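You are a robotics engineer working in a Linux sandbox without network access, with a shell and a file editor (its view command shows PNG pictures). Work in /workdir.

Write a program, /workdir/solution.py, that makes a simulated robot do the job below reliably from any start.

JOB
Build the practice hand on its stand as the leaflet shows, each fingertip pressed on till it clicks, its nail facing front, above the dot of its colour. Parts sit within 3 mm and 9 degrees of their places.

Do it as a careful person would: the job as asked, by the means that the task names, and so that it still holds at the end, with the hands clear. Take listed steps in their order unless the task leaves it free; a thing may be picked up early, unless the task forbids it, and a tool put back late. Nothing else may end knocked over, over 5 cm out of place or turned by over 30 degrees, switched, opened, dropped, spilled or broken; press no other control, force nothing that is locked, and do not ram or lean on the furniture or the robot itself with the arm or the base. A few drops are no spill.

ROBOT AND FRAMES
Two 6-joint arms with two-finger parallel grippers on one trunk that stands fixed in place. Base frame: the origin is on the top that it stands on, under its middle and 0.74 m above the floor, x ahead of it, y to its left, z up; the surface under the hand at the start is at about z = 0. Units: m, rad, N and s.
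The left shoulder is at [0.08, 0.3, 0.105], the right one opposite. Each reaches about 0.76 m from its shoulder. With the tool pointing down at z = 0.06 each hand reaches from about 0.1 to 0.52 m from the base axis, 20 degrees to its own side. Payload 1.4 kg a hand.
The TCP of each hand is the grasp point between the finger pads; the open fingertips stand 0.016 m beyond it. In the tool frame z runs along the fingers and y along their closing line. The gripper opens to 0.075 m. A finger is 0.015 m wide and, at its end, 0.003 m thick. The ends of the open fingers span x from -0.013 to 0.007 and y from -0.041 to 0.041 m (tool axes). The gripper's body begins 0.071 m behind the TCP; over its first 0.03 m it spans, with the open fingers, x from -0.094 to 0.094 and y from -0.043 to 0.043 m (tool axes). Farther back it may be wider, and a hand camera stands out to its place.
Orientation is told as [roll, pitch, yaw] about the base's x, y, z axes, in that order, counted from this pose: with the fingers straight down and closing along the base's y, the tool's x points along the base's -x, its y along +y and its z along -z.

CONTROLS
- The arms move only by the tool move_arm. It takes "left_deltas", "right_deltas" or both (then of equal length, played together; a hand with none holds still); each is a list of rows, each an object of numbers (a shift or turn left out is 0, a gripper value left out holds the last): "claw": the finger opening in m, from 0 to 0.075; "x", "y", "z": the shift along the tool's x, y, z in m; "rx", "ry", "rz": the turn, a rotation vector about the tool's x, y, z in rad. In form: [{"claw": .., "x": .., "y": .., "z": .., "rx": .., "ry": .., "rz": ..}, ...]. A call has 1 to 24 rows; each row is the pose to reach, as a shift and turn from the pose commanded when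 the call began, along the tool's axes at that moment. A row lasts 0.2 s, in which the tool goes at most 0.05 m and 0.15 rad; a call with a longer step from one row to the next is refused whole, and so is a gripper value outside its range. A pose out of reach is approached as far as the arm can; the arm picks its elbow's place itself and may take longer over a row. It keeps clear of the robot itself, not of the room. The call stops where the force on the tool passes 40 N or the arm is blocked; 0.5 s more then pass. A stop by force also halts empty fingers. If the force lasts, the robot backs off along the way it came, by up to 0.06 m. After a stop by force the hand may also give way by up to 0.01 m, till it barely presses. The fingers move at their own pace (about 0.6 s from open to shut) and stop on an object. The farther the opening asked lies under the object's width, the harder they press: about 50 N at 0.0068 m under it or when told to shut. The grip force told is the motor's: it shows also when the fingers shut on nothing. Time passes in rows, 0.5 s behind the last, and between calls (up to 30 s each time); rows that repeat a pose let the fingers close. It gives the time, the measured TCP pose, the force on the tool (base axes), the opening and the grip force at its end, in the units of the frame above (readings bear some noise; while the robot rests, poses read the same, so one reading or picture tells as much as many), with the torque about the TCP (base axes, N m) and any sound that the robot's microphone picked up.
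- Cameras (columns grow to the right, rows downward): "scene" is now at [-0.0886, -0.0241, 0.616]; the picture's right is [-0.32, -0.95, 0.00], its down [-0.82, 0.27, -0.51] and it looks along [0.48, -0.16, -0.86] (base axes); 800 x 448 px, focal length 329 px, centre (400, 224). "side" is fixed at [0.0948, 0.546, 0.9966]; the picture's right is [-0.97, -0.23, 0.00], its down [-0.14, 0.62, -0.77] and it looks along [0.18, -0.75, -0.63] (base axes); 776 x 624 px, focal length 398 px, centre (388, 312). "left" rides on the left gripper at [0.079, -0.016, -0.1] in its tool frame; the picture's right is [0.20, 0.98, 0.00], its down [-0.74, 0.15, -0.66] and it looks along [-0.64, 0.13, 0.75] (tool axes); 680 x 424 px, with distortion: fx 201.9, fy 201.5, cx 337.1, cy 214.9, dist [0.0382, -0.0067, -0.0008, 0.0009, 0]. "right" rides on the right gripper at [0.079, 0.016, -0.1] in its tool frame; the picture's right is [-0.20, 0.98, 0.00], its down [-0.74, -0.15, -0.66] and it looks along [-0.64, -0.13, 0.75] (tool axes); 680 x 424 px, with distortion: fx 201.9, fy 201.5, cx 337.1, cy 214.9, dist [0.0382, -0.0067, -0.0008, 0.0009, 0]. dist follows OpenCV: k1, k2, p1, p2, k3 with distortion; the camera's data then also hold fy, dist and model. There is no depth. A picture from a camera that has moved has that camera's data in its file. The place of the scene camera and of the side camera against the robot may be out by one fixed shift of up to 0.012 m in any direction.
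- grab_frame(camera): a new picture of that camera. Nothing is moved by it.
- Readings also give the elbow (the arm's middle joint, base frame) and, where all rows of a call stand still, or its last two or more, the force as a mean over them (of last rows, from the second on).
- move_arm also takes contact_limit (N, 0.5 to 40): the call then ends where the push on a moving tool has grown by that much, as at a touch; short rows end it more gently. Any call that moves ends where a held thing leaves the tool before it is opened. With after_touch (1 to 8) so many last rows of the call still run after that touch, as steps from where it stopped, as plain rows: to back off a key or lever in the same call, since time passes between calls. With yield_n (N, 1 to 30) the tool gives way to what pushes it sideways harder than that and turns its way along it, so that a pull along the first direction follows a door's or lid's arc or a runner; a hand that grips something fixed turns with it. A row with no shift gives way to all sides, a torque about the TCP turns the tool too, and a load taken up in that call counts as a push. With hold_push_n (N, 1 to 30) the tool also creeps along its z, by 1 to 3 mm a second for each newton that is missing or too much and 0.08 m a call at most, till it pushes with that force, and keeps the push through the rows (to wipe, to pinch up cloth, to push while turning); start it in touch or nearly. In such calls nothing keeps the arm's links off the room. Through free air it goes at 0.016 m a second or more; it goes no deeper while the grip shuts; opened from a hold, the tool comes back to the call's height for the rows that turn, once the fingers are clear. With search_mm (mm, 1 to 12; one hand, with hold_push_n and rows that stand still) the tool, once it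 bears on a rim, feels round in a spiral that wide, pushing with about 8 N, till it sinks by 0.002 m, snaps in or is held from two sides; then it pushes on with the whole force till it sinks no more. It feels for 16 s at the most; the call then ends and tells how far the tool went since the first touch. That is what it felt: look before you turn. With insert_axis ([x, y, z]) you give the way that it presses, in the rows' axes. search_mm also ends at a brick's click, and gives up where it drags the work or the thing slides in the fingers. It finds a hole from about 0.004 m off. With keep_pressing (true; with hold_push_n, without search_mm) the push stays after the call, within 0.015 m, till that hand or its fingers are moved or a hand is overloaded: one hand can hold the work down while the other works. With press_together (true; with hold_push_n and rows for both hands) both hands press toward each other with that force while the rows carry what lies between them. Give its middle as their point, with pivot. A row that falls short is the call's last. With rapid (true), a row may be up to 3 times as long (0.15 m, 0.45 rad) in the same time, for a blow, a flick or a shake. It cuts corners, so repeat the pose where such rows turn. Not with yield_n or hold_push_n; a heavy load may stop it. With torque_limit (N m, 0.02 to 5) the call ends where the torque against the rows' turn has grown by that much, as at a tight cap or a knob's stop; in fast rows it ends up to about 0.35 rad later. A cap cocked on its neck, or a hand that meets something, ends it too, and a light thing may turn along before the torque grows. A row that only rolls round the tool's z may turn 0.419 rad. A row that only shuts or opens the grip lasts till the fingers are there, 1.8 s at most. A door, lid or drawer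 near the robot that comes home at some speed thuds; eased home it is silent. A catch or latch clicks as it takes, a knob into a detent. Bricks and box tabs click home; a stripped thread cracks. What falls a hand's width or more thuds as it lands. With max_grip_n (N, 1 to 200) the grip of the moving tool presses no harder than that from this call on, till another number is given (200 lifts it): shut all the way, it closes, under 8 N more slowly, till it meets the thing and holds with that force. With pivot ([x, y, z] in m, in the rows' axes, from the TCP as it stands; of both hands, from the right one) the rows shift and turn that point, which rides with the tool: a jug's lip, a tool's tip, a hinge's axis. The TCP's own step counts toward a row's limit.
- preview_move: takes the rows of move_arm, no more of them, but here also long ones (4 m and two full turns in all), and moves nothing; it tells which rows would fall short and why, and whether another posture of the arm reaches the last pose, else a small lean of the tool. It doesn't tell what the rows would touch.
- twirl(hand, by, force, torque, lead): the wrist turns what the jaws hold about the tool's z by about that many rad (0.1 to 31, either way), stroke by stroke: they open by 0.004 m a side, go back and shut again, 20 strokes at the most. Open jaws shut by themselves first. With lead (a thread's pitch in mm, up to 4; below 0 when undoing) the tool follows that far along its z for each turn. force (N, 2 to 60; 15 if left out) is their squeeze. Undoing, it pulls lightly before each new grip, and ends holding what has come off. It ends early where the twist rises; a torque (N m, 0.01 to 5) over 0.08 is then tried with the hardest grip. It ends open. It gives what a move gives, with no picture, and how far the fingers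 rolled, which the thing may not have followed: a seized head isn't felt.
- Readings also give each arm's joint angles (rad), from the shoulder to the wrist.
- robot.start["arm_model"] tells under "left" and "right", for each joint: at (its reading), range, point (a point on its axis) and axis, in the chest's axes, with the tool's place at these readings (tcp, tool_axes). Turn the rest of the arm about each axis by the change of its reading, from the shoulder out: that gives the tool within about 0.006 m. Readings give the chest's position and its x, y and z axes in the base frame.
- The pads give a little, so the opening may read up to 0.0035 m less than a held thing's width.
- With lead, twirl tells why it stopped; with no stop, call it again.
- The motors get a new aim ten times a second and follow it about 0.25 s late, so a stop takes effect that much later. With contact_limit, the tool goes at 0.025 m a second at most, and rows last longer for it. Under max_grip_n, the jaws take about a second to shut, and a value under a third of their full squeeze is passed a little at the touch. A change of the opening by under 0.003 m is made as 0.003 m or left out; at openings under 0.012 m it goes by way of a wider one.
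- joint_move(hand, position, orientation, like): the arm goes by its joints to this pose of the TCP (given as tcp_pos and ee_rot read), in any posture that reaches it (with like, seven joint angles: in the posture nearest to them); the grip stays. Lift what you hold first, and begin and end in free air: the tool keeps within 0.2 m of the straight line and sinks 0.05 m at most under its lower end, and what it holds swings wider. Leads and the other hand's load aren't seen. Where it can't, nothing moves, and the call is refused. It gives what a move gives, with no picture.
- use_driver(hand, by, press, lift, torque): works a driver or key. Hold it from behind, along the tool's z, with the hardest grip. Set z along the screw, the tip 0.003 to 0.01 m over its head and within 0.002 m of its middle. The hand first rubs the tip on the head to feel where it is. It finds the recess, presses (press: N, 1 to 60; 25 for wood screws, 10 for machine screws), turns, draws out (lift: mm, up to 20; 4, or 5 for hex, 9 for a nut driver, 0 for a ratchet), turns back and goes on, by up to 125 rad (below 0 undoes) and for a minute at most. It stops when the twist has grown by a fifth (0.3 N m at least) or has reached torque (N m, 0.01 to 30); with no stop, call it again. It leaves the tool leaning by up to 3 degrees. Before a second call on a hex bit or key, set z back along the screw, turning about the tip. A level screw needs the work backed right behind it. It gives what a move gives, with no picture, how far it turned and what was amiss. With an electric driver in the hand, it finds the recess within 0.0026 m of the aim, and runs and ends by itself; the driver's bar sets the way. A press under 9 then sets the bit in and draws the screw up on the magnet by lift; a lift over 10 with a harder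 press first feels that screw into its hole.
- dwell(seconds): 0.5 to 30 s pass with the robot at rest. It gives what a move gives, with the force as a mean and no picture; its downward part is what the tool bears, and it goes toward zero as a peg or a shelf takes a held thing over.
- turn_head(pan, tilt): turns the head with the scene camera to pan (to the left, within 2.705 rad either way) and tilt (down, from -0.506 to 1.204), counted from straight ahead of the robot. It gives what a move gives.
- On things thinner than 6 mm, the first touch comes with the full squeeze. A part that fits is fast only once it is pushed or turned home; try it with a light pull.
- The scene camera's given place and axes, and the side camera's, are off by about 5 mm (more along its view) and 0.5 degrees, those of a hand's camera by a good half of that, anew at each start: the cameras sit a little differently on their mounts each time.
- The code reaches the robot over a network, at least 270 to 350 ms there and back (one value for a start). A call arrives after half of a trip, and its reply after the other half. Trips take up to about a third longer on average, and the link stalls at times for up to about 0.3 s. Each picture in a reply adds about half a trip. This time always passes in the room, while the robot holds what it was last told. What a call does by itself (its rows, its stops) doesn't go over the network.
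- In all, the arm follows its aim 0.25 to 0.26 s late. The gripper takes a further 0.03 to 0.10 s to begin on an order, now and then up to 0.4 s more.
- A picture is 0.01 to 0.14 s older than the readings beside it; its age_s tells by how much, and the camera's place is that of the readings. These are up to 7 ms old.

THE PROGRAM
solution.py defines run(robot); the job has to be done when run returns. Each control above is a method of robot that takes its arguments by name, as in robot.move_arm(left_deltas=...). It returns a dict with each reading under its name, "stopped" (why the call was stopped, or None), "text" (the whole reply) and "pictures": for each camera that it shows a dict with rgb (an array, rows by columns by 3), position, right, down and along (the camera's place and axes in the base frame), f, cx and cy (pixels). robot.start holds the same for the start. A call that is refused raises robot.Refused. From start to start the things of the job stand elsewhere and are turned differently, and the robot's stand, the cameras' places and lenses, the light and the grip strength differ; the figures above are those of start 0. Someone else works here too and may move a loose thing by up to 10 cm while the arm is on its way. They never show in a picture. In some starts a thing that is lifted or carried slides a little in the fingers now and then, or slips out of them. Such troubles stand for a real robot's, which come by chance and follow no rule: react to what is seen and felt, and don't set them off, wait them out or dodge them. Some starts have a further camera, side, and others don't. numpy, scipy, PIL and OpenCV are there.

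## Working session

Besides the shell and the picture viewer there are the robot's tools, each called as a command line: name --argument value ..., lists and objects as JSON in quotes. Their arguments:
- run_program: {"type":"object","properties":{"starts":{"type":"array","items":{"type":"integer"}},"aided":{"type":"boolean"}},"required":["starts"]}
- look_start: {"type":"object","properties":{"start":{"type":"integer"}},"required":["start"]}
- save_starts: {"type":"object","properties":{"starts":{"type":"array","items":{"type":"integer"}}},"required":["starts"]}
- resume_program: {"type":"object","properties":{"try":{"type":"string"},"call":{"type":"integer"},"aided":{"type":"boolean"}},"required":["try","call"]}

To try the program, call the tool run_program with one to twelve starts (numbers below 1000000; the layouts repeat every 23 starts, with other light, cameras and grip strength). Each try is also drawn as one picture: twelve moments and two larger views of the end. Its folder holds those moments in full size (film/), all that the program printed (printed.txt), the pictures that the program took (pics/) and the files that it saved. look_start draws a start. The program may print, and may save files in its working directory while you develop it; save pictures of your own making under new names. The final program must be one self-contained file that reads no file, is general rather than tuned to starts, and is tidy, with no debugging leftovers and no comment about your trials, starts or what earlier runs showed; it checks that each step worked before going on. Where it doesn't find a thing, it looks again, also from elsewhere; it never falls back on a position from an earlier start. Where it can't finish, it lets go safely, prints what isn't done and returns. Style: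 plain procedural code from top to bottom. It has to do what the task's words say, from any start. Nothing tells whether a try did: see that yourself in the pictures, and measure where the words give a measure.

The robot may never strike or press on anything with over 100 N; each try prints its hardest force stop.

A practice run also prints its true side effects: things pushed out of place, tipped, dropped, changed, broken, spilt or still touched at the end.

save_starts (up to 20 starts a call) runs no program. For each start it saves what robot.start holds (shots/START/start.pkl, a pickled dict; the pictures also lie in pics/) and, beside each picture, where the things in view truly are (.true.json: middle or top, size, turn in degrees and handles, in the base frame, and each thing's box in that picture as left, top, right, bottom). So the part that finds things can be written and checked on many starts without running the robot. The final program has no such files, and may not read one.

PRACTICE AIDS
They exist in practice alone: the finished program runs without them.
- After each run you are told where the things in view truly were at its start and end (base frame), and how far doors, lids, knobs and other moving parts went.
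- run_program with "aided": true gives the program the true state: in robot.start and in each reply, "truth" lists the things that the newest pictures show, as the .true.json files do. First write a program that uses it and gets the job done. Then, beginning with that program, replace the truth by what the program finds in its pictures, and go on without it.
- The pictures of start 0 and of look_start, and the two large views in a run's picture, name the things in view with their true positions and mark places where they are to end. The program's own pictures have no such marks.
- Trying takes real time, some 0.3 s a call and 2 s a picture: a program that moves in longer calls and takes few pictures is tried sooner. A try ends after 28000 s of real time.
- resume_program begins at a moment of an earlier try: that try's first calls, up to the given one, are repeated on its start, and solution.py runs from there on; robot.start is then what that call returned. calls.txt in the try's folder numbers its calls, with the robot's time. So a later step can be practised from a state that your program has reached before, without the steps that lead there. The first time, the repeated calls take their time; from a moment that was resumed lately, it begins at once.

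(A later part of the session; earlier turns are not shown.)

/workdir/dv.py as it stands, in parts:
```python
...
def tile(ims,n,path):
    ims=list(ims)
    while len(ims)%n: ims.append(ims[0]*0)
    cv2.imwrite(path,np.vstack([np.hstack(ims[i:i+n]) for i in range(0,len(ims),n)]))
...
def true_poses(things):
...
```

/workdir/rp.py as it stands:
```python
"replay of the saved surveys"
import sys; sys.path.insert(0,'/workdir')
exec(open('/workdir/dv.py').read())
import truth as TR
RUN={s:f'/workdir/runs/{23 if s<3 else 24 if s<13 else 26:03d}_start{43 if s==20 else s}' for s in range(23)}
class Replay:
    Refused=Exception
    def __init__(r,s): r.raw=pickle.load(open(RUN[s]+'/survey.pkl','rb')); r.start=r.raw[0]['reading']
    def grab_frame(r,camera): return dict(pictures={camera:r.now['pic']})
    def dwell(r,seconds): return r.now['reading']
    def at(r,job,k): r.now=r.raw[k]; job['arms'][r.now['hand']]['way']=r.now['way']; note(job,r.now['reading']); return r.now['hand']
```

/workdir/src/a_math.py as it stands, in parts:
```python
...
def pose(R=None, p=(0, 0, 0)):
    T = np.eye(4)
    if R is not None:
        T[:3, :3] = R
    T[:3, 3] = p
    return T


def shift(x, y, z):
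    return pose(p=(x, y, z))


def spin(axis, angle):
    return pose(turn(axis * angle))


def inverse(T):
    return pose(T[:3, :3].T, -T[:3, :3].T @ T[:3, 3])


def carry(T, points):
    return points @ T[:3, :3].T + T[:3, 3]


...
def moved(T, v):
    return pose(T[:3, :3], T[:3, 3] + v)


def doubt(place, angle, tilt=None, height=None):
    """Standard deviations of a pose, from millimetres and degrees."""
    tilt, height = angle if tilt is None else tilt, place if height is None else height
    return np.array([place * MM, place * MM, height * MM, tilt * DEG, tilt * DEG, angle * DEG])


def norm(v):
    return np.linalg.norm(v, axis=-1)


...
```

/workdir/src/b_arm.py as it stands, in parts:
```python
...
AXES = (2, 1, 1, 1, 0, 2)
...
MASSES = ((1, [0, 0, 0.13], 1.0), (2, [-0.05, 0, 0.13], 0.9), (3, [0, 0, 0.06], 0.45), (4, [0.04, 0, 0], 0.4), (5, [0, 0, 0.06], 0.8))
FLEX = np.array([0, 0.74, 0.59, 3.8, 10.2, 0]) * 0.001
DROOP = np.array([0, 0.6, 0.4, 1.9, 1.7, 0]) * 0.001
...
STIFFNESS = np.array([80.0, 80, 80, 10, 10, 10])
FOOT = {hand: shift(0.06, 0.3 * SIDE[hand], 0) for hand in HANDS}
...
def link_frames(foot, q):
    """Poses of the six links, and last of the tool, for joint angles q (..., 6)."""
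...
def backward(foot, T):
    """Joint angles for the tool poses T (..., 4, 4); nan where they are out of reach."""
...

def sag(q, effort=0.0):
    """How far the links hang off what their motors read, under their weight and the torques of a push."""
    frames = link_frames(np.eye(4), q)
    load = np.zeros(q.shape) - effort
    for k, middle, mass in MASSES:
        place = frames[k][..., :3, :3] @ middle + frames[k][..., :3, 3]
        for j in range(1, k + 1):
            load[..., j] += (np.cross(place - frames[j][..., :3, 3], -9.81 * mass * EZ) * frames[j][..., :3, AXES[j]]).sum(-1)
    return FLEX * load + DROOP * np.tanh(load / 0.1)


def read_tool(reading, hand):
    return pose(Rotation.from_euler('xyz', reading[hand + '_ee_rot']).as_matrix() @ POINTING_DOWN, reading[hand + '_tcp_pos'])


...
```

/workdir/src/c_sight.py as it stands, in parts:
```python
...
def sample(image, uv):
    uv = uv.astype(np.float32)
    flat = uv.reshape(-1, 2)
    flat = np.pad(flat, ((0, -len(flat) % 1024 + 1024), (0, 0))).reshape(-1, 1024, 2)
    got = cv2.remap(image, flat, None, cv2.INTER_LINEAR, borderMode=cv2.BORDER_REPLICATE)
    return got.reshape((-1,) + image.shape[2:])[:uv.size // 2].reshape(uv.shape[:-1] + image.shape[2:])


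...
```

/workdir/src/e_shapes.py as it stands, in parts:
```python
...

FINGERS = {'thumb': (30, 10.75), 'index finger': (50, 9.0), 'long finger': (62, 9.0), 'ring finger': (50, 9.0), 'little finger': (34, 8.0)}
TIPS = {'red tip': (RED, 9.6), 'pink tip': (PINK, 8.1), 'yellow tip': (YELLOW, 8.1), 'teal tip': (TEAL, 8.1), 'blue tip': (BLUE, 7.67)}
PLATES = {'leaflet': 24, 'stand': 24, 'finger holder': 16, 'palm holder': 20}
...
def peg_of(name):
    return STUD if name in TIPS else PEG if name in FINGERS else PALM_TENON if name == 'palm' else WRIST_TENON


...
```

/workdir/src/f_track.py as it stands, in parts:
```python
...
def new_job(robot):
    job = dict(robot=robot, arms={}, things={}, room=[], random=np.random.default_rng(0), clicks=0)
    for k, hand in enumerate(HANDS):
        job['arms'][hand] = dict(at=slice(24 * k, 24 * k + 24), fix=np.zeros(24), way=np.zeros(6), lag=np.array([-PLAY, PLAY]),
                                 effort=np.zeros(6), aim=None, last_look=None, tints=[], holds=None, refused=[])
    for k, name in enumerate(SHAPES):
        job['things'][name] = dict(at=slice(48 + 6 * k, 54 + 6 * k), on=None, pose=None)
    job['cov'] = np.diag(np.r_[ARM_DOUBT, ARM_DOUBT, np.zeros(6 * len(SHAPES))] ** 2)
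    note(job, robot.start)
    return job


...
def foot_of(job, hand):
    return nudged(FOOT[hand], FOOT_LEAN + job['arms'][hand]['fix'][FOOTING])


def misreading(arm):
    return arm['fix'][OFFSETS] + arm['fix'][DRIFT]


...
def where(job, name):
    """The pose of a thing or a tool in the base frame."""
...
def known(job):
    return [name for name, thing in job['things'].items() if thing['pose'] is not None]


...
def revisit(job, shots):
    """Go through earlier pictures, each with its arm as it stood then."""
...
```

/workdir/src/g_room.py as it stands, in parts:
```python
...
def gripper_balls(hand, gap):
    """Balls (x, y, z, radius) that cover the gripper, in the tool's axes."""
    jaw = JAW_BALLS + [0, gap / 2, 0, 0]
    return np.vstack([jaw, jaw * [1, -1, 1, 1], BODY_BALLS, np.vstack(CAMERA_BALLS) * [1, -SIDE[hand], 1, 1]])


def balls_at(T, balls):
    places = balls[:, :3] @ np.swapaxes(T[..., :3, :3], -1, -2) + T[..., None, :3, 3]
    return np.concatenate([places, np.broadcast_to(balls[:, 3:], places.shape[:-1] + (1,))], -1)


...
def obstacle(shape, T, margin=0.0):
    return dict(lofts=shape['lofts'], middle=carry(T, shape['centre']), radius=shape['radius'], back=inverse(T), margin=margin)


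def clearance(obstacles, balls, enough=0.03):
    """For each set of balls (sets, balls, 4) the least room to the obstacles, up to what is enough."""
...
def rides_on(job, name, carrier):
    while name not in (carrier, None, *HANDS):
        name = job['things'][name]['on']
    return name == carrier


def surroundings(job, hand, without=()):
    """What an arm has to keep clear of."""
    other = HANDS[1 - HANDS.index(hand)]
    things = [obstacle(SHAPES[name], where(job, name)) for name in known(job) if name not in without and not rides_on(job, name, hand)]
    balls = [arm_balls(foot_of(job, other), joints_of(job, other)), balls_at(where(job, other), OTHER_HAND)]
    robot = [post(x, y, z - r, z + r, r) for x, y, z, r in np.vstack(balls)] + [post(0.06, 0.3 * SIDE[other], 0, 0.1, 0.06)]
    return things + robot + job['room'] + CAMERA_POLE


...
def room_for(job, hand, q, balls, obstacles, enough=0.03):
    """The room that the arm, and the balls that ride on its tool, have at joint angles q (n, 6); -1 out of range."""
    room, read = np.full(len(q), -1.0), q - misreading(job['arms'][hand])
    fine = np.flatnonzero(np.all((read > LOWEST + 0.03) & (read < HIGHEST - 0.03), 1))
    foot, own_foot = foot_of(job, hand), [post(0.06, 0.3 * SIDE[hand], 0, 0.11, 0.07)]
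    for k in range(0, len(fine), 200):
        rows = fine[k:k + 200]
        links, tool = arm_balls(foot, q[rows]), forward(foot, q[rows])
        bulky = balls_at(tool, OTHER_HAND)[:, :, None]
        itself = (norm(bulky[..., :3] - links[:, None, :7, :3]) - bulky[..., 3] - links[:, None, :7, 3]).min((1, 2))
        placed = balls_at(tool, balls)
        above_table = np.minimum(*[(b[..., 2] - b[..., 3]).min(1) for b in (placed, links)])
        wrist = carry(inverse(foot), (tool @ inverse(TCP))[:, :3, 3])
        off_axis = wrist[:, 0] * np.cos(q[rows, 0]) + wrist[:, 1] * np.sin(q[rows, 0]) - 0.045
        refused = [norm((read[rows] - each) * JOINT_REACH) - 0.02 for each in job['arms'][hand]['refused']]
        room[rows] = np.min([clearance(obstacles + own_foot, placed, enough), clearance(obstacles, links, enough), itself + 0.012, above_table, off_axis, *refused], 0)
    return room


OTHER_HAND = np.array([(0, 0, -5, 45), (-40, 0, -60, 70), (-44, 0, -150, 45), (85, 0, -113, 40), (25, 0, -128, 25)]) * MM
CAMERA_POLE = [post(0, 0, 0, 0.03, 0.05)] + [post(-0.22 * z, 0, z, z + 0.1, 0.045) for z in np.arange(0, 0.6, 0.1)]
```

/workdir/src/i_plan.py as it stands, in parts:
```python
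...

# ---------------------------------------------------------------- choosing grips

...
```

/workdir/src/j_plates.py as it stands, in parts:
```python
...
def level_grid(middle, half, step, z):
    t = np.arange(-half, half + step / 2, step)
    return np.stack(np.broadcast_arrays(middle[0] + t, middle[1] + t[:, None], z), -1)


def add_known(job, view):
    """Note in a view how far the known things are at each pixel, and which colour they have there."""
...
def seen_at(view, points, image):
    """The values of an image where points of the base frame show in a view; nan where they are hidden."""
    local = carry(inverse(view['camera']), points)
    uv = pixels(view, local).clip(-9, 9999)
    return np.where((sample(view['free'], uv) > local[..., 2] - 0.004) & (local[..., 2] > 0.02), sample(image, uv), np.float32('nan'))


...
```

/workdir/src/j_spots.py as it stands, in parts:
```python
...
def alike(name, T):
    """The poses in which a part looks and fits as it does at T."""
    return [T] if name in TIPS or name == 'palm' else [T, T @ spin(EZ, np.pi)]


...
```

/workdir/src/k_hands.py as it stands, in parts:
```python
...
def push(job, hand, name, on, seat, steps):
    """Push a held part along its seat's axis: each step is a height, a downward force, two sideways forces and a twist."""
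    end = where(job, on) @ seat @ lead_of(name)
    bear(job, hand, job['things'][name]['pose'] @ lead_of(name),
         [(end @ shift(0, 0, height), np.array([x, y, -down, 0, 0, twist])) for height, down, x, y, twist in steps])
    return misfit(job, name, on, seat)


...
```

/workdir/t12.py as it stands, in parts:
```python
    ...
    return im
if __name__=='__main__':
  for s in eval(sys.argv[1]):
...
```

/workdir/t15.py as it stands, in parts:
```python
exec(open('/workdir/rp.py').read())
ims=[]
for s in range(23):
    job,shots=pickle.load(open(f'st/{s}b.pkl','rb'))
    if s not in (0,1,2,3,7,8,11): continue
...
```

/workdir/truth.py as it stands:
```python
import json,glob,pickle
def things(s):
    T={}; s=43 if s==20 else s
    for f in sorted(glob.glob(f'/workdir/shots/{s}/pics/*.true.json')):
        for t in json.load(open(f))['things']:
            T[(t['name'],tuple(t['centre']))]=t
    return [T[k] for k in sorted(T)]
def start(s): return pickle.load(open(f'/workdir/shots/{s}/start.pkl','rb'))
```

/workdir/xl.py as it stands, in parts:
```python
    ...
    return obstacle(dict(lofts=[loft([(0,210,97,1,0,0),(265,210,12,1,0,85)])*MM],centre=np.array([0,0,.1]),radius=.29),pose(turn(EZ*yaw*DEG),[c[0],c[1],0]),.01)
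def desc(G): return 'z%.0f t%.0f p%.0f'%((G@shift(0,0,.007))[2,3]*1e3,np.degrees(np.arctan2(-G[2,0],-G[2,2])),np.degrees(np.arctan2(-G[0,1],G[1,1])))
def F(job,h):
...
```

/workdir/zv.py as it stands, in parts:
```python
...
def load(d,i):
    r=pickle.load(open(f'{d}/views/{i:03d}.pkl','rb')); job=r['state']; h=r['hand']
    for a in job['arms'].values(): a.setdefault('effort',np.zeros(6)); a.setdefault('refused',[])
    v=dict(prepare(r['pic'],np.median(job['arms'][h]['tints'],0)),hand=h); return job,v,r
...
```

View /workdir/v/t.jpg

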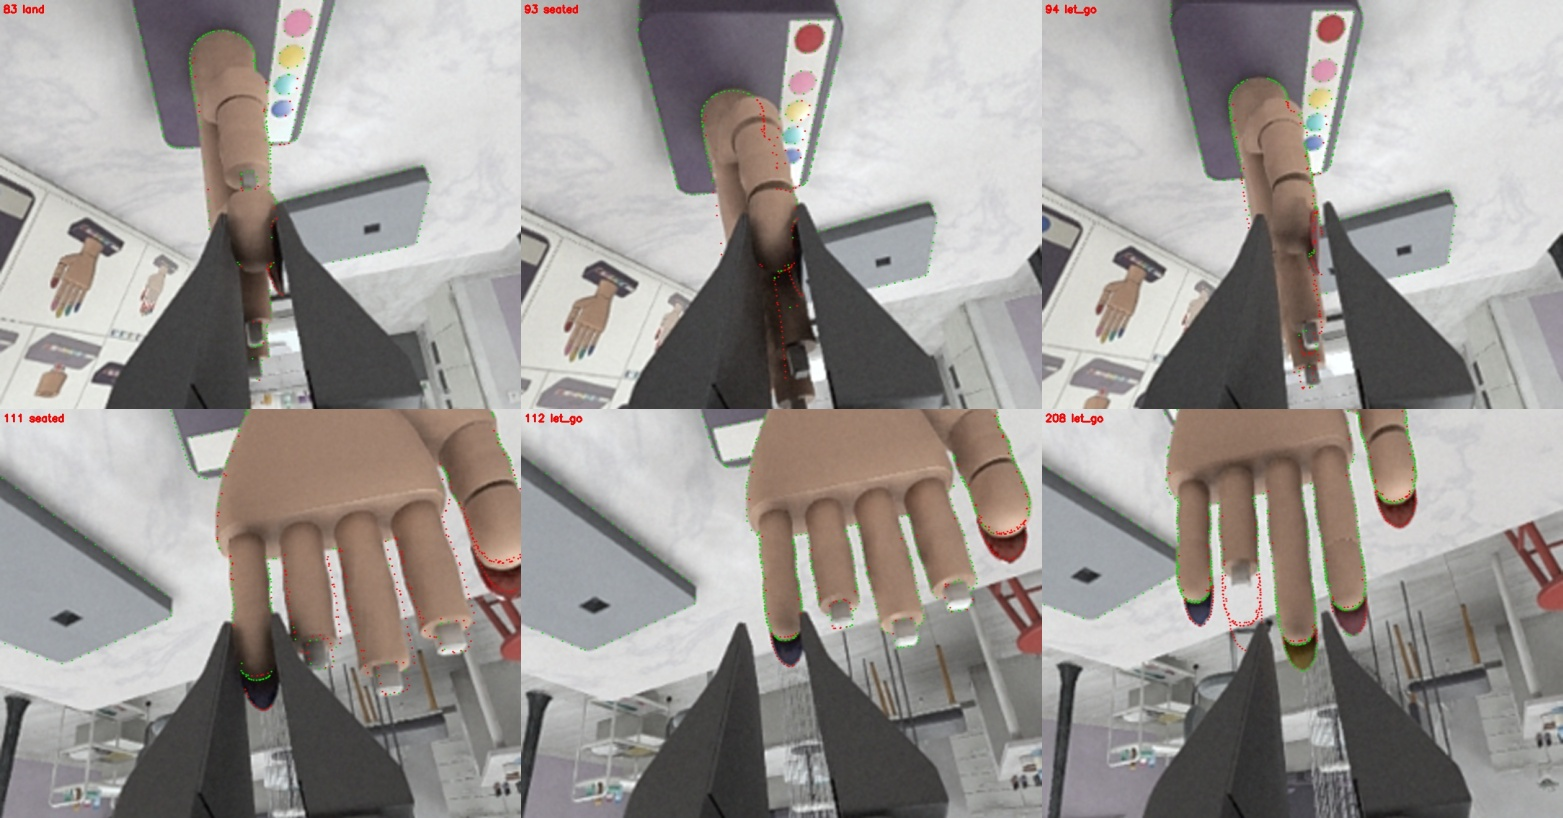

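```bash
cd /workdir; export OMP_NUM_THREADS=1 OPENBLAS_NUM_THREADS=1; python - <<'E'
p='src/g_room.py'; s=open(p).read()
s=s.replace("clearance(obstacles, links, enough), itself","clearance(obstacles, links[:, 2:], enough), itself")
s=s.replace("things = [obstacle(SHAPES[name], where(job, name)) for name in known(job) if name not in without and not rides_on(job, name, hand)]",
"""things = [obstacle(SHAPES[name], where(job, name), 0.008 * (name == 'leaflet')) for name in known(job)
              if name not in without and not rides_on(job, name, hand)]""")
open(p,'w').write(s)
p='src/i_plan.py'; s=open(p).read()
s=s[:s.index("# ---------------------------------------------------------------- choosing grips")].rstrip()+"\n"
open(p,'w').write(s)
E
cat > src/i_regrip.py <<'E'


# ---------------------------------------------------------------- choosing grips

BACK_OFF = 0.022
SLACK, LEEWAY = 0.003, 0.0012


def peg_length(name):
    return abs(peg_of(name)[2]) * MM


def half_width(name, z, around):
    """Half the width of a part's body at height z (mm), along a line turned from front-to-back."""
    rows = SHAPES[name]['lofts'][0] / MM
    a, b, r = (np.interp(z, rows[:, 0], rows[:, k]) for k in (1, 2, 3))
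    return (a - r) * abs(np.sin(around * DEG)) + (b - r) * abs(np.cos(around * DEG)) + r


def grip_spots(name):
    """Where a part can be held: height (mm), turn of the closing line from front-to-back (degrees), depth in the jaws (mm), cost."""
    if name == 'wrist':
        return [(z, around, depth, around / 90) for z in (32, 22) for around in (0, 90) for depth in (1, 8)]
    if name == 'palm':
        return [(z, around, depth, cost) for z, around, cost in ((68, 0, 0), (52, 0, 0.1), (36, 0, 0.4), (0, 90, 3), (-4, 90, 3)) for depth in (1, 8)]
    if name in FINGERS:
        length = FINGERS[name][0]
        spots = [(length - 7, 9, 0.3), (length - 13, 6, 0.1), (0.6 * length, 2, 0), (0.6 * length, 11, 0.4)]
        return [(z, around, depth, cost + 0.5 * abs(np.sin(2 * around * DEG))) for z, depth, cost in spots for around in range(-75, 91, 15)]
    spots = [(11, 7, 0), (13, 10, 0.2), (11, 12.5, 0.6)]
    return [(z, around, depth, cost + 3 * abs(np.sin(2 * around * DEG))) for z, depth, cost in spots for around in range(-75, 91, 15)]


def grips_on(name):
    """Tool poses in a part's axes that hold it, with the width between the jaws and a cost for each."""
    tilts = np.r_[-120:-60:10, -60:61:5, 70:121:10]
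    leans = np.array([spin(EY, -tilt * DEG) @ pose(POINTING_DOWN) for tilt in tilts])
    tools, widths, costs = [], [], []
    for z, around, depth, cost in grip_spots(name):
        width = round(4 * half_width(name, max(z, 5), around)) / 2 * MM
        for half_turn in (0, 180):
            each = shift(0, 0, z * MM) @ spin(EZ, (around + half_turn) * DEG) @ leans @ shift((0.5 + 0.2 * depth) * MM, 0, -depth * MM)
            fits = clearance([obstacle(SHAPES[name], np.eye(4))], balls_at(each, gripper_balls('left', width + 0.008)), 0.01) > 0.0015
            tools.append(each[fits])
            widths.append(np.full(fits.sum(), width))
            costs.append(cost + ((tilts[fits] - 10) / 60) ** 2)
    return dict(tool=np.concatenate(tools), width=np.concatenate(widths), cost=np.concatenate(costs))


def grip_costs(job, hand, name, grips, place, obstacles=None):
    """What it costs to take or leave a part at a place with each grip; without obstacles, a quick guess that errs low."""
    tools, foot = where(job, place['on']) @ place['seat'] @ grips['tool'], foot_of(job, hand)
    rows = np.flatnonzero((tools[:, 2] @ CORNER_BALLS[0].T - CORNER_BALLS[1]).min(1) > 0)
    opening = LEEWAY if place['final'] else SLACK
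    stages = [(tools[rows], opening), (tools[rows] @ shift(0, 0, -BACK_OFF), opening), (shift(0, 0, peg_length(name) + 0.012) @ tools[rows], -0.001)]
    angles = np.array([backward(foot, T) for T, _ in stages])
    read = angles - misreading(job['arms'][hand])
    ease = np.nan_to_num(np.minimum(read - LOWEST, HIGHEST - read).min((0, 2)))
    room = np.where(ease > 0.05, 0.012, -1.0)
    if obstacles is not None:
        for q, opening in zip([*angles, angles[:2].mean(0)], [opening, opening, -0.001, opening]):
            for width in np.unique(grips['width']):
                some = np.flatnonzero((room > 0.0006) & (grips['width'][rows] == width))
                room[some] = np.minimum(room[some], room_for(job, hand, q[some], gripper_balls(hand, width + 2 * opening), obstacles, 0.012))
    costs = np.full(len(tools), np.inf, np.float32)
    costs[rows] = np.where(room > 0.0006, 0.002 / np.maximum(room, 0.0006) + 0.04 / np.maximum(ease, 0.05), np.inf)
    return costs


CORNER_BALLS = np.array([(5, 0, 16, 1000), (-94, 0, -49, 1000), (88, 0, -113, 1000), (-44, 50, -79, 1000), (-44, -50, -79, 1000)]) * MM, np.array([0, 0, 24, 12, 12]) * MM


# ---------------------------------------------------------------- planning the way of a part

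def resting_places(job, name):
    """Where a part can be put down to be taken anew: in its socket on the holder, or on a holder's top."""
    places, now, things = [], where(job, name), surroundings(job, 'left', [name, *HOLDERS])
    if name not in TIPS:
        places += [dict(on=STORES[name][0], seat=STORES[name][1] @ spin(EZ, half), socket=True, cost=3) for half in (0, np.pi)]
    attitudes = [(np.eye(4), 2)] * (name in TIPS) + [(pose(now[:3, :3]), 2.5)] * int(abs(now[2, 2]) < 0.2)
    for T, cost in attitudes:
        T = moved(T, -carry(T, SHAPES[name]['centre']) * [1, 1, 0] - carry(T, SHAPES[name]['hull'])[:, 2].min() * EZ)
        span = norm(carry(T, SHAPES[name]['hull'])[:, :2]).max()
        for holder in HOLDERS:
            sockets = np.array([S[:3, 3] for on, S in STORES.values() if on == holder])
            for at in [np.array([x, y, 0]) for x in np.array([-1, 0, 1]) * (0.088 - span) for y in np.array([-1, 0, 1]) * (0.108 - span)]:
                ball = np.r_[carry(where(job, holder), at), span][None, None]
                if norm(sockets - at).min() > span + 0.018 and clearance(things, ball)[0] > 0.012:
                    places += [dict(on=holder, seat=shift(*at) @ spin(EZ, yaw) @ T, socket=False, cost=cost) for yaw in np.arange(0, 360, 30) * DEG + job['random'].random()]
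    return [dict(place, final=False) for place in places]


def cheapest_chain(costs, grip_cost, place_cost, goals):
    """The cheapest way from the first place to a goal in at most three moves, as (cost, [(from, grip, to), ...])."""
    best, chains = np.r_[0, np.full(len(costs) - 1, np.inf)], [[]] * len(costs)
    for _ in range(3):
        taking = best[:, None] + costs
        source = taking.argmin(0)
        leaving = taking.min(0) + grip_cost + costs + place_cost[:, None]
        grip = leaving.argmin(1)
        better = leaving.min(1) < best
        chains = [chains[source[grip[k]]] + [(source[grip[k]], grip[k], k)] if better[k] else chains[k] for k in range(len(costs))]
        best = np.minimum(best, leaving.min(1))
    goal = min(goals, key=lambda k: best[k])
    return best[goal], chains[goal]


def plan_moves(job, name):
    """The moves (hand, grip, place) that bring a part to its seat; empty if there are none."""
    grips, (on, seat) = grips_on(name), SEATS[name]
    count = len(grips['cost'])
    places = [dict(on=None, seat=where(job, name), final=False, cost=0)]
    places += [dict(on=on, seat=T, socket=True, final=True, cost=0) for T in alike(name, seat)]
    goals, obstacles = range(1, len(places)), [surroundings(job, hand, [name]) for hand in HANDS]
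    costs, checked = np.zeros((0, 2 * count), np.float32), set()
    for limit in (4.5, np.inf):
        costs = np.vstack([costs] + [np.concatenate([grip_costs(job, hand, name, grips, place) for hand in HANDS]) for place in places[len(costs):]])
        while True:
            cost, chain = cheapest_chain(costs, np.tile(grips['cost'], 2), np.array([place['cost'] for place in places]), goals)
            doubtful = {(k, grip // count) for a, grip, b in chain for k in (a, b)} - checked
            if not doubtful:
                break
            for k, side in doubtful:
                costs[k, side * count:][:count] = grip_costs(job, HANDS[side], name, grips, places[k], obstacles[side])
            checked |= doubtful
        if cost < limit:
            return [(HANDS[grip // count], {key: value[grip % count] for key, value in grips.items()}, dict(places[b], total=cost)) for _, grip, b in chain]
        places += resting_places(job, name)
    return []
E
cat > t16.py <<'E'
exec(open('/workdir/rp.py').read())
ORDER=['wrist','palm','thumb','little finger','ring finger','index finger','long finger','red tip','blue tip','teal tip','pink tip','yellow tip']
def stand_at(job,h,q): job['arms'][h].update(read=q-misreading(job['arms'][h]),sag=0*q,way=0*q)
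def desc(G): return 't%.0f p%.0f'%(np.degrees(np.arctan2((-G[2,0]),-G[2,2])),np.degrees(np.arctan2(-G[0,1],G[1,1])))
def pdesc(p): return 'SEAT' if p['final'] else p['on'][:1]+('sock' if p['socket'] else 'up' if p['seat'][2,2]>.9 else 'lie')
def loaded(s):
    job,shots=pickle.load(open(f'st/{s}b.pkl','rb')); TP=true_poses(TR.things(s))
    for h in HANDS: stand_at(job,h,PARKED[h])
    for n in STORES:
        if job['things'][n]['pose'] is None and n in TP: put(job,n,None,where(job,'stand')@inverse(TP['stand'])@TP[n],doubt(1,1))
    return job
if __name__=='__main__':
  for s in eval(sys.argv[1]):
    job=loaded(s); out=[]; t00=time.time()
    for n in ORDER:
        t0=time.time(); P=plan_moves(job,n)
        if len(P)!=1 or P[0][2]['total']>3: out.append('   %s%s: '%(n,' (loose %.0f)'%(np.arccos(where(job,n)[2,2])/DEG) if job['things'][n]['on'] is None else '')+(' > '.join(h[0].upper()+' '+desc(g['tool'])+' '+pdesc(p) for h,g,p in P)+' %.1f'%P[0][2]['total'] if P else 'NONE')+' %.0fs'%(time.time()-t0))
        put(job,n,*SEATS[n],IN_SOCKET)
    print(s,'%.0fs'%(time.time()-t00)); print('\n'.join(out),flush=True)
E
timeout 550 python t16.py '[0,3,4]' > o1 & timeout 550 python t16.py '[8,17,20]' > o2; wait; cat o1 o2
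```

```text
0 67s
   palm: L t-15 p-0 psock > L t35 p180 SEAT 5.9 0s
   blue tip: R t-0 p90 pup > L t45 p180 SEAT 4.9 21s
   teal tip: R t-0 p90 pup > L t45 p180 SEAT 4.8 17s
   pink tip: R t35 p-15 SEAT 3.6 1s
   yellow tip: R t-0 p90 pup > L t45 p180 SEAT 5.5 22s
3 53s
   palm: L t5 p-0 psock > R t35 p-0 SEAT 4.5 0s
   thumb (loose 88): R t55 p-135 plie > L t45 p-150 SEAT 8.3 6s
   teal tip (loose 92): R t55 p-90 pup > R t35 p-0 SEAT 6.8 20s
   yellow tip (loose 92): R t55 p-90 pup > R t35 p-0 SEAT 6.9 19s
4 33s
   wrist (loose 94): L t-60 p-90 plie > L t55 p90 SEAT 7.7 0s
   yellow tip (loose 91): R t70 p-90 plie > L t70 p-90 SEAT 9.3 23s
8 57s
   palm (loose 92): NONE 0s
   yellow tip: R t-5 p-90 fup > R t30 p-90 SEAT 4.9 38s
17 78s
   thumb (loose 89): NONE 14s
   blue tip (loose 82): R t-90 p105 flie > R t50 p-90 SEAT 15.6 12s
   teal tip: L t-0 p90 fup > R t30 p180 SEAT 4.5 44s
   yellow tip (loose 92): R t70 p-90 SEAT 3.6 0s
20 14s
   palm (loose 49): NONE 0s
```

```bash
cd /workdir; export OMP_NUM_THREADS=1 OPENBLAS_NUM_THREADS=1; cat > t17.py <<'E'
exec(open('/workdir/t16.py').read().split("if __name__")[0])
def why(s,n):
    job=loaded(s)
    for m in ORDER[:ORDER.index(n)]: put(job,m,*SEATS[m],IN_SOCKET)
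    g=grips_on(n); print(s,n,len(g['cost']),where(job,n)[:3].ravel())
    for tag,pl in (('start',dict(on=None,seat=where(job,n),final=False)),('goal',dict(on=SEATS[n][0],seat=SEATS[n][1],final=True))):
        for h in HANDS:
            a=grip_costs(job,h,n,g,pl); b=grip_costs(job,h,n,g,pl,surroundings(job,h,[n]))
            f=lambda c:sorted({desc(T) for T in g['tool'][np.isfinite(c)]})
            print('  ',tag,h,np.isfinite(a).sum(),f(a)[:14],np.isfinite(b).sum(),f(b)[:30])
for s,n in eval(sys.argv[1]): why(s,n)
E
python t17.py "[(8,'palm'),(20,'palm'),(17,'thumb')]"; python - <<'E'
import cv2,numpy as np
ims=[cv2.imread(f'/workdir/shots/{s}/pics/'+[f for f in sorted(__import__('os').listdir(f'/workdir/shots/{s}/pics')) if f.endswith('scene.png')][0]) for s in (8,43,17,4)]
cv2.imwrite('/workdir/v/t.jpg',np.vstack([np.hstack(ims[:2]),np.hstack(ims[2:])]))
E
```

```text
8 palm 447 [-0.422 -0.036 -0.906  0.465 -0.907  0.021  0.422 -0.42   0.004  0.999 -0.041  0.017]
   start left 0 [] 0 []
   start right 6 ['t-70 p90', 't-80 p90', 't-90 p90'] 6 ['t-70 p90', 't-80 p90', 't-90 p90']
   goal left 43 ['t100 p180', 't40 p180', 't45 p180', 't50 p180', 't55 p180', 't60 p180', 't70 p180', 't80 p180', 't90 p180'] 34 ['t40 p180', 't45 p180', 't50 p180', 't55 p180', 't60 p180', 't70 p180', 't80 p180']
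   goal right 161 ['t-0 p-0', 't-0 p180', 't-10 p-0', 't-10 p180', 't-15 p-0', 't-15 p180', 't-20 p-0', 't-20 p180', 't-25 p-0', 't-25 p180', 't-30 p-0', 't-35 p-0', 't-40 p-0', 't-45 p-0'] 161 ['t-0 p-0', 't-0 p180', 't-10 p-0', 't-10 p180', 't-15 p-0', 't-15 p180', 't-20 p-0', 't-20 p180', 't-25 p-0', 't-25 p180', 't-30 p-0', 't-35 p-0', 't-40 p-0', 't-45 p-0', 't-5 p-0', 't-5 p180', 't-50 p-0', 't-55 p-0', 't-60 p-0', 't10 p-0', 't10 p180', 't15 p-0', 't15 p180', 't20 p-0', 't20 p180', 't25 p180', 't30 p180', 't35 p180', 't40 p180', 't45 p180']
20 palm 447 [ 0.767  0.423 -0.483  0.483 -0.642  0.509 -0.573 -0.564  0.003  0.75   0.662  0.018]
   start left 0 [] 0 []
   start right 62 ['t15 p-0', 't20 p-0', 't25 p-0', 't30 p-0', 't35 p-0', 't40 p-0', 't45 p-0', 't50 p-0', 't55 p-0', 't60 p-0', 't70 p-0'] 0 []
   goal left 24 ['t100 p180', 't55 p180', 't60 p180', 't70 p180', 't80 p180', 't90 p180'] 23 ['t55 p180', 't60 p180', 't70 p180', 't80 p180', 't90 p180']
   goal right 127 ['t-0 p-0', 't-0 p180', 't-10 p-0', 't-10 p180', 't-15 p-0', 't-20 p-0', 't-25 p-0', 't-30 p-0', 't-35 p-0', 't-40 p-0', 't-45 p-0', 't-5 p-0', 't-5 p180', 't-50 p-0'] 127 ['t-0 p-0', 't-0 p180', 't-10 p-0', 't-10 p180', 't-15 p-0', 't-20 p-0', 't-25 p-0', 't-30 p-0', 't-35 p-0', 't-40 p-0', 't-45 p-0', 't-5 p-0', 't-5 p180', 't-50 p-0', 't-55 p-0', 't-60 p-0', 't10 p-0', 't10 p180', 't15 p180', 't20 p180', 't25 p180', 't30 p180', 't35 p180', 't40 p180', 't45 p180', 't5 p-0', 't5 p180', 't50 p180', 't55 p180']
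17 thumb 3552 [ 0.928 -0.297  0.224  0.064 -0.209  0.081  0.975 -0.158 -0.307 -0.952  0.013  0.026]
   start left 277 ['t-35 p-105', 't-35 p-120', 't-35 p-135', 't-35 p-150', 't-35 p-165', 't-35 p-45', 't-35 p-60', 't-35 p-75', 't-35 p-90', 't-40 p-105', 't-40 p-120', 't-40 p-135', 't-40 p-150', 't-40 p-165'] 1 ['t-60 p-105']
   start right 236 ['t-100 p-150', 't-100 p-165', 't-100 p-45', 't-110 p-45', 't-120 p-60', 't-90 p-45', 't100 p105', 't100 p120', 't100 p135', 't100 p15', 't100 p30', 't100 p45', 't100 p60', 't100 p75'] 0 []
   goal left 184 ['t100 p-165', 't100 p105', 't100 p120', 't100 p135', 't100 p150', 't100 p165', 't100 p180', 't100 p90', 't50 p120', 't50 p135', 't50 p150', 't50 p165', 't55 p105', 't55 p120'] 61 ['t100 p-165', 't100 p180', 't50 p135', 't50 p150', 't50 p165', 't55 p135', 't55 p150', 't55 p165', 't55 p180', 't60 p135', 't60 p150', 't60 p165', 't60 p180', 't70 p-165', 't70 p135', 't70 p150', 't70 p165', 't70 p180', 't80 p-165', 't80 p135', 't80 p150', 't80 p165', 't90 p-165', 't90 p120', 't90 p165', 't90 p180']
   goal right 736 ['t-10 p-30', 't-10 p-45', 't-10 p105', 't-10 p90', 't-15 p-15', 't-15 p-30', 't-15 p-45', 't-15 p105', 't-15 p120', 't-15 p90', 't-20 p-15', 't-20 p-30', 't-20 p-45', 't-20 p105'] 274 ['t-10 p-30', 't-10 p-45', 't-15 p-15', 't-15 p-30', 't-20 p-15', 't-20 p-30', 't-25 p-15', 't-25 p-30', 't-30 p-15', 't-30 p-30', 't-35 p-15', 't-35 p-30', 't-40 p-15', 't-40 p-30', 't-45 p-15', 't-45 p-30', 't-5 p-30', 't-50 p-15', 't-50 p-30', 't-55 p-15', 't-55 p-30', 't-60 p-15', 't-60 p-30', 't-70 p-15', 't-70 p-30', 't-80 p-15', 't10 p-165', 't10 p165', 't10 p180', 't15 p-150']
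```

View /workdir/v/t.jpg

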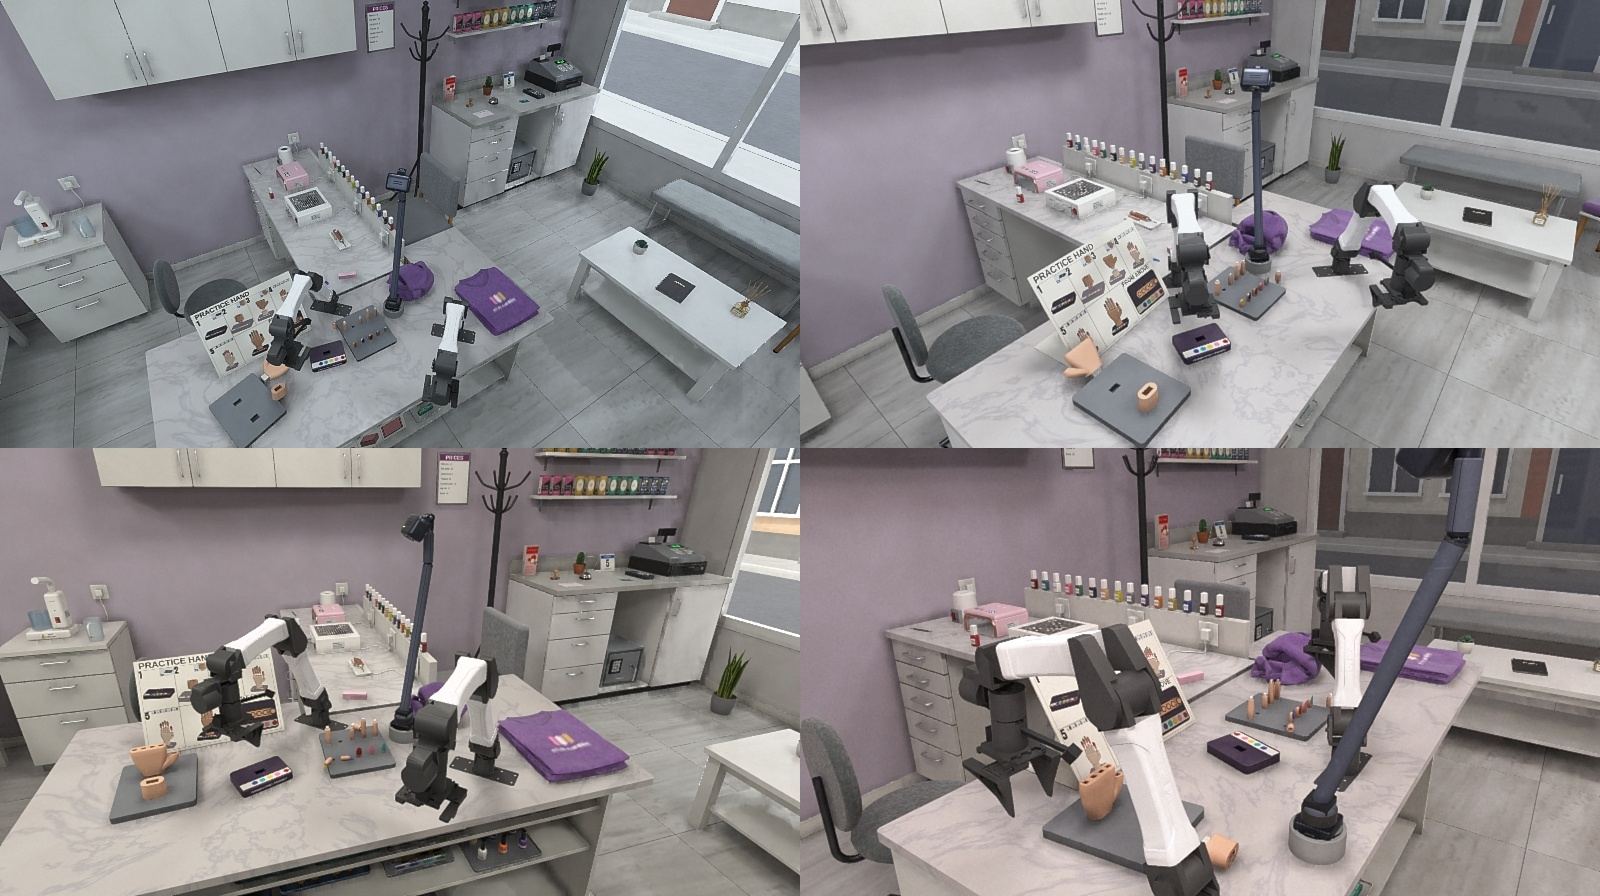

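```bash
cd /workdir; export OMP_NUM_THREADS=1 OPENBLAS_NUM_THREADS=1; python - <<'E'
p='src/b_arm.py'; s=open(p).read()
a=s.index("def sag("); b=s.index("def read_tool")
s=s[:a]+'''def torques(frames, place, force):
    """The torque about each joint of a force at a place."""
    joints = np.stack([F[..., :3, 3] for F in frames[:6]], -2)
    axes = np.stack([F[..., :3, axis] for F, axis in zip(frames, AXES)], -2)
    return (np.cross(place[..., None, :] - joints, force) * axes).sum(-1)


def sag(q, effort=0.0):
    """How far the links hang off what their motors read, under their weight and the torques of a push."""
    frames = link_frames(np.eye(4), q)
    load = sum(torques(frames, frames[k][..., :3, :3] @ middle + frames[k][..., :3, 3], -9.81 * mass * EZ) * (np.arange(6) <= k)
               for k, middle, mass in MASSES) - effort
    return FLEX * load + DROOP * np.tanh(load / 0.1)


'''+s[b:]
open(p,'w').write(s)

p='src/g_room.py'; s=open(p).read()
s=s.replace("above_table = np.minimum(*[(b[..., 2] - b[..., 3]).min(1) for b in (placed, links)])",
"above_table = np.minimum(*[(b[..., 2] - b[..., 3] - sample(job['clutter'], b[..., :2] / CELL + 50)).min(1) for b in (placed, links[:, 2:])])")
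s=s.replace("OTHER_HAND = np","CELL = 0.02\nOTHER_HAND = np")
open(p,'w').write(s)
p='src/f_track.py'; s=open(p).read()
s=s.replace("room=[], random","room=[], clutter=np.zeros((1, 1), np.float32), random")
open(p,'w').write(s)

p='src/i_regrip.py'; s=open(p).read()
s=s.replace('''    read = angles - misreading(job['arms'][hand])
''','''    frames = link_frames(foot, angles[0])
    effort = torques(frames, frames[-1][:, :3, 3], -25 * EZ * (place['final'] and name in TIPS))
    read = np.vstack([angles, [angles[0] + effort / STIFFNESS]]) - misreading(job['arms'][hand])
''')
s=s.replace('''    costs[rows] = np.where(room > 0.0006, 0.002 / np.maximum(room, 0.0006) + 0.04 / np.maximum(ease, 0.05), np.inf)
''','''    cost = 0.002 / np.maximum(room, 0.0006) + 0.04 / np.maximum(ease, 0.05) + 0.3 * norm(effort[:, 3:]) + 0.6 * (obstacles is None)
    costs[rows] = np.where(room > 0.0006, cost, np.inf)
''')
s=s.replace("without obstacles, a quick guess that errs low.","without obstacles, a quick guess.")
s=s.replace("for limit in (4.5, np.inf):","for limit in (5.5, np.inf):")
open(p,'w').write(s)
E
cat >> src/j_spots.py <<'E'


def map_clutter(job, shots):
    """Map how high the dark and the strongly coloured things reach that are no part of the job."""
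    levels = np.array([0.025, 0.05, 0.08, 0.11, 0.14, 0.18])
    grid = np.array([level_grid((0, 0), 50 * CELL, CELL, z) for z in levels])
    votes = np.zeros((2,) + grid.shape[:-1])
    for view in revisit(job, shots):
        add_known(job, view)
        foreign = ((view['like'][WHITE] < -4.5) | (view['depth'] > 0.4)) & (view['like'][SKIN] < 0.2)
        seen = seen_at(view, grid, (foreign & (view['colour'] < 0)).astype(np.float32))
        votes += [seen > 0.5, seen <= 0.5]
    robot = [norm((grid - foot[:3, 3])[..., :2]) for foot in (np.eye(4), *FOOT.values())]
    filled = np.cumprod((votes[0] > 1) & (votes[1] < 0.3 * votes[0]) & (np.min(robot, 0) > 0.13), 0)
    job['clutter'] = (filled * levels[:, None, None]).max(0).astype(np.float32)
    for drop in (0, 0.02, 0.04, 0.08):
        job['clutter'] = np.maximum(job['clutter'], cv2.dilate(job['clutter'], np.ones((3, 3), np.uint8)) - drop)
E
cat > t18.py <<'E'
exec(open('/workdir/t16.py').read().split("if __name__")[0])
ims=[]
for s in eval(sys.argv[1]):
    job,shots=pickle.load(open(f'st/{s}b.pkl','rb')); map_clutter(job,shots); pickle.dump((job,shots),open(f'st/{s}b.pkl','wb'))
    im=cv2.resize(cv2.applyColorMap((job['clutter']/.18*255).astype(np.uint8),cv2.COLORMAP_BONE),None,fx=3,fy=3,interpolation=cv2.INTER_NEAREST)
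    P=lambda p:((p[...,:2]/CELL+50.5)*3).astype(np.int32)
    for n in known(job): cv2.polylines(im,[cv2.convexHull(P(carry(where(job,n),SHAPES[n]['hull'])))],True,(0,200,0),1)
    for f in (np.eye(4),*FOOT.values()): cv2.circle(im,tuple(P(f[:3,3]).tolist()),5,(0,0,255),-1)
    im=np.ascontiguousarray(im[::-1,90:]); cv2.putText(im,str(s),(3,15),0,.5,(0,255,255),1); ims.append(im)
tile(ims,8,'v/t.jpg')
E
python t18.py 'range(23)'
```

```text
(no output)
```

View /workdir/v/t.jpg

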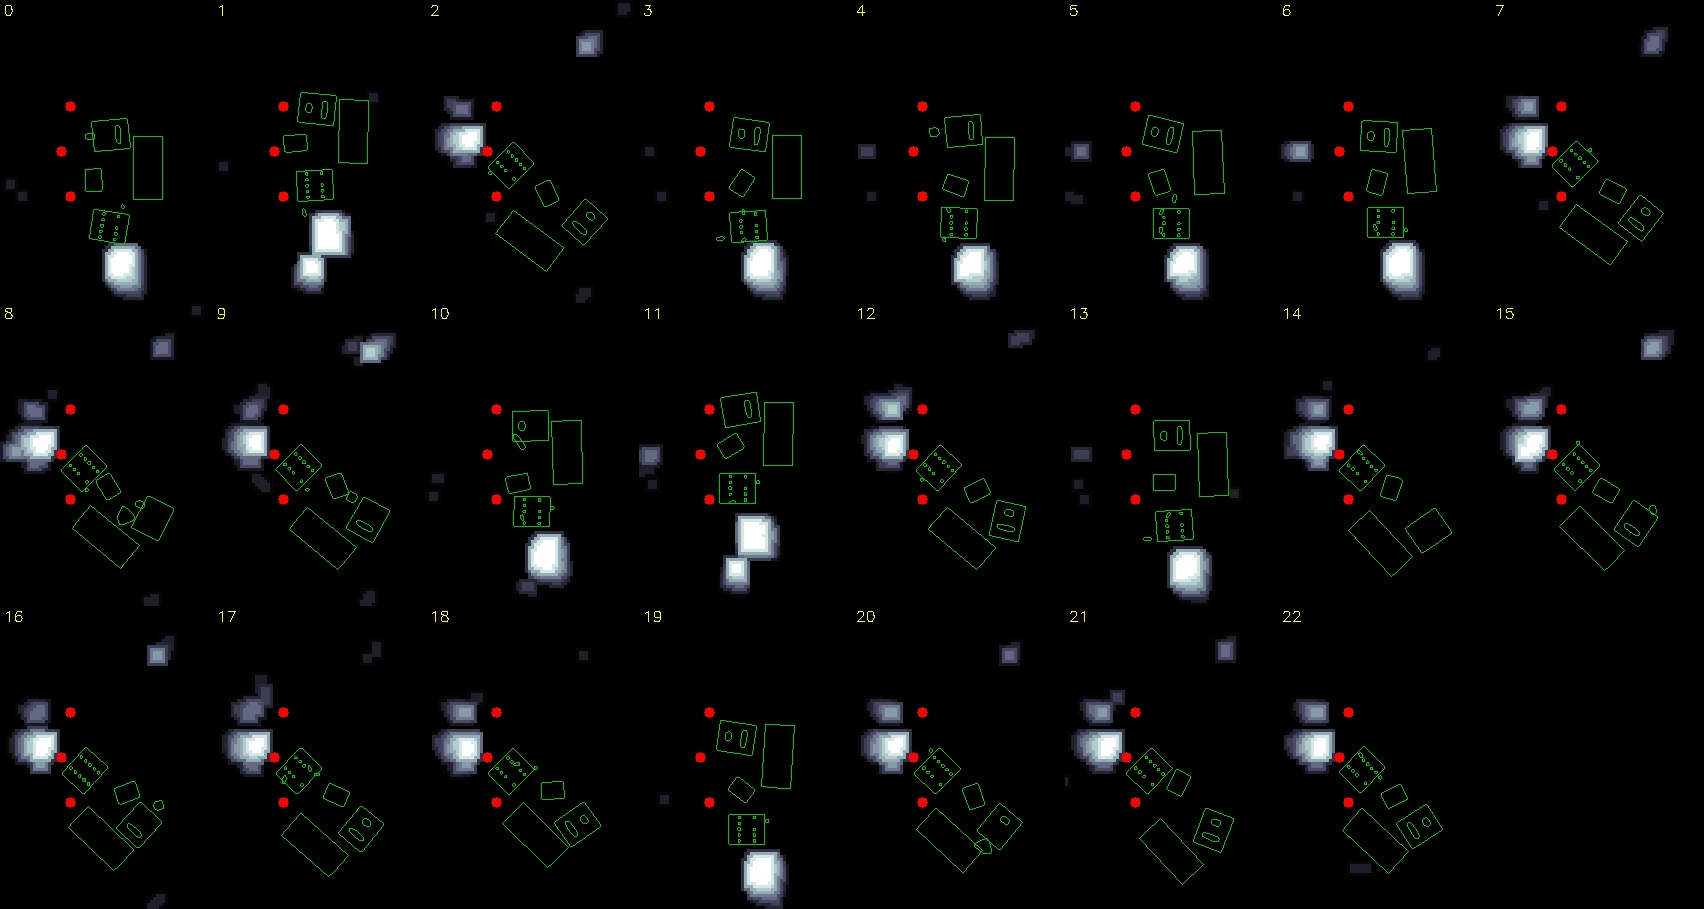

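```bash
cd /workdir; python - <<'E'
import cv2,numpy as np
ims=[cv2.imread(f'v/loose_{s:02d}_thum.png') for s in (6,19,11,3,13,17)]
cv2.imwrite('v/t.jpg',np.vstack([np.hstack(ims[i:i+2]) for i in (0,2,4)]))
E
```

```text
(no output)
```

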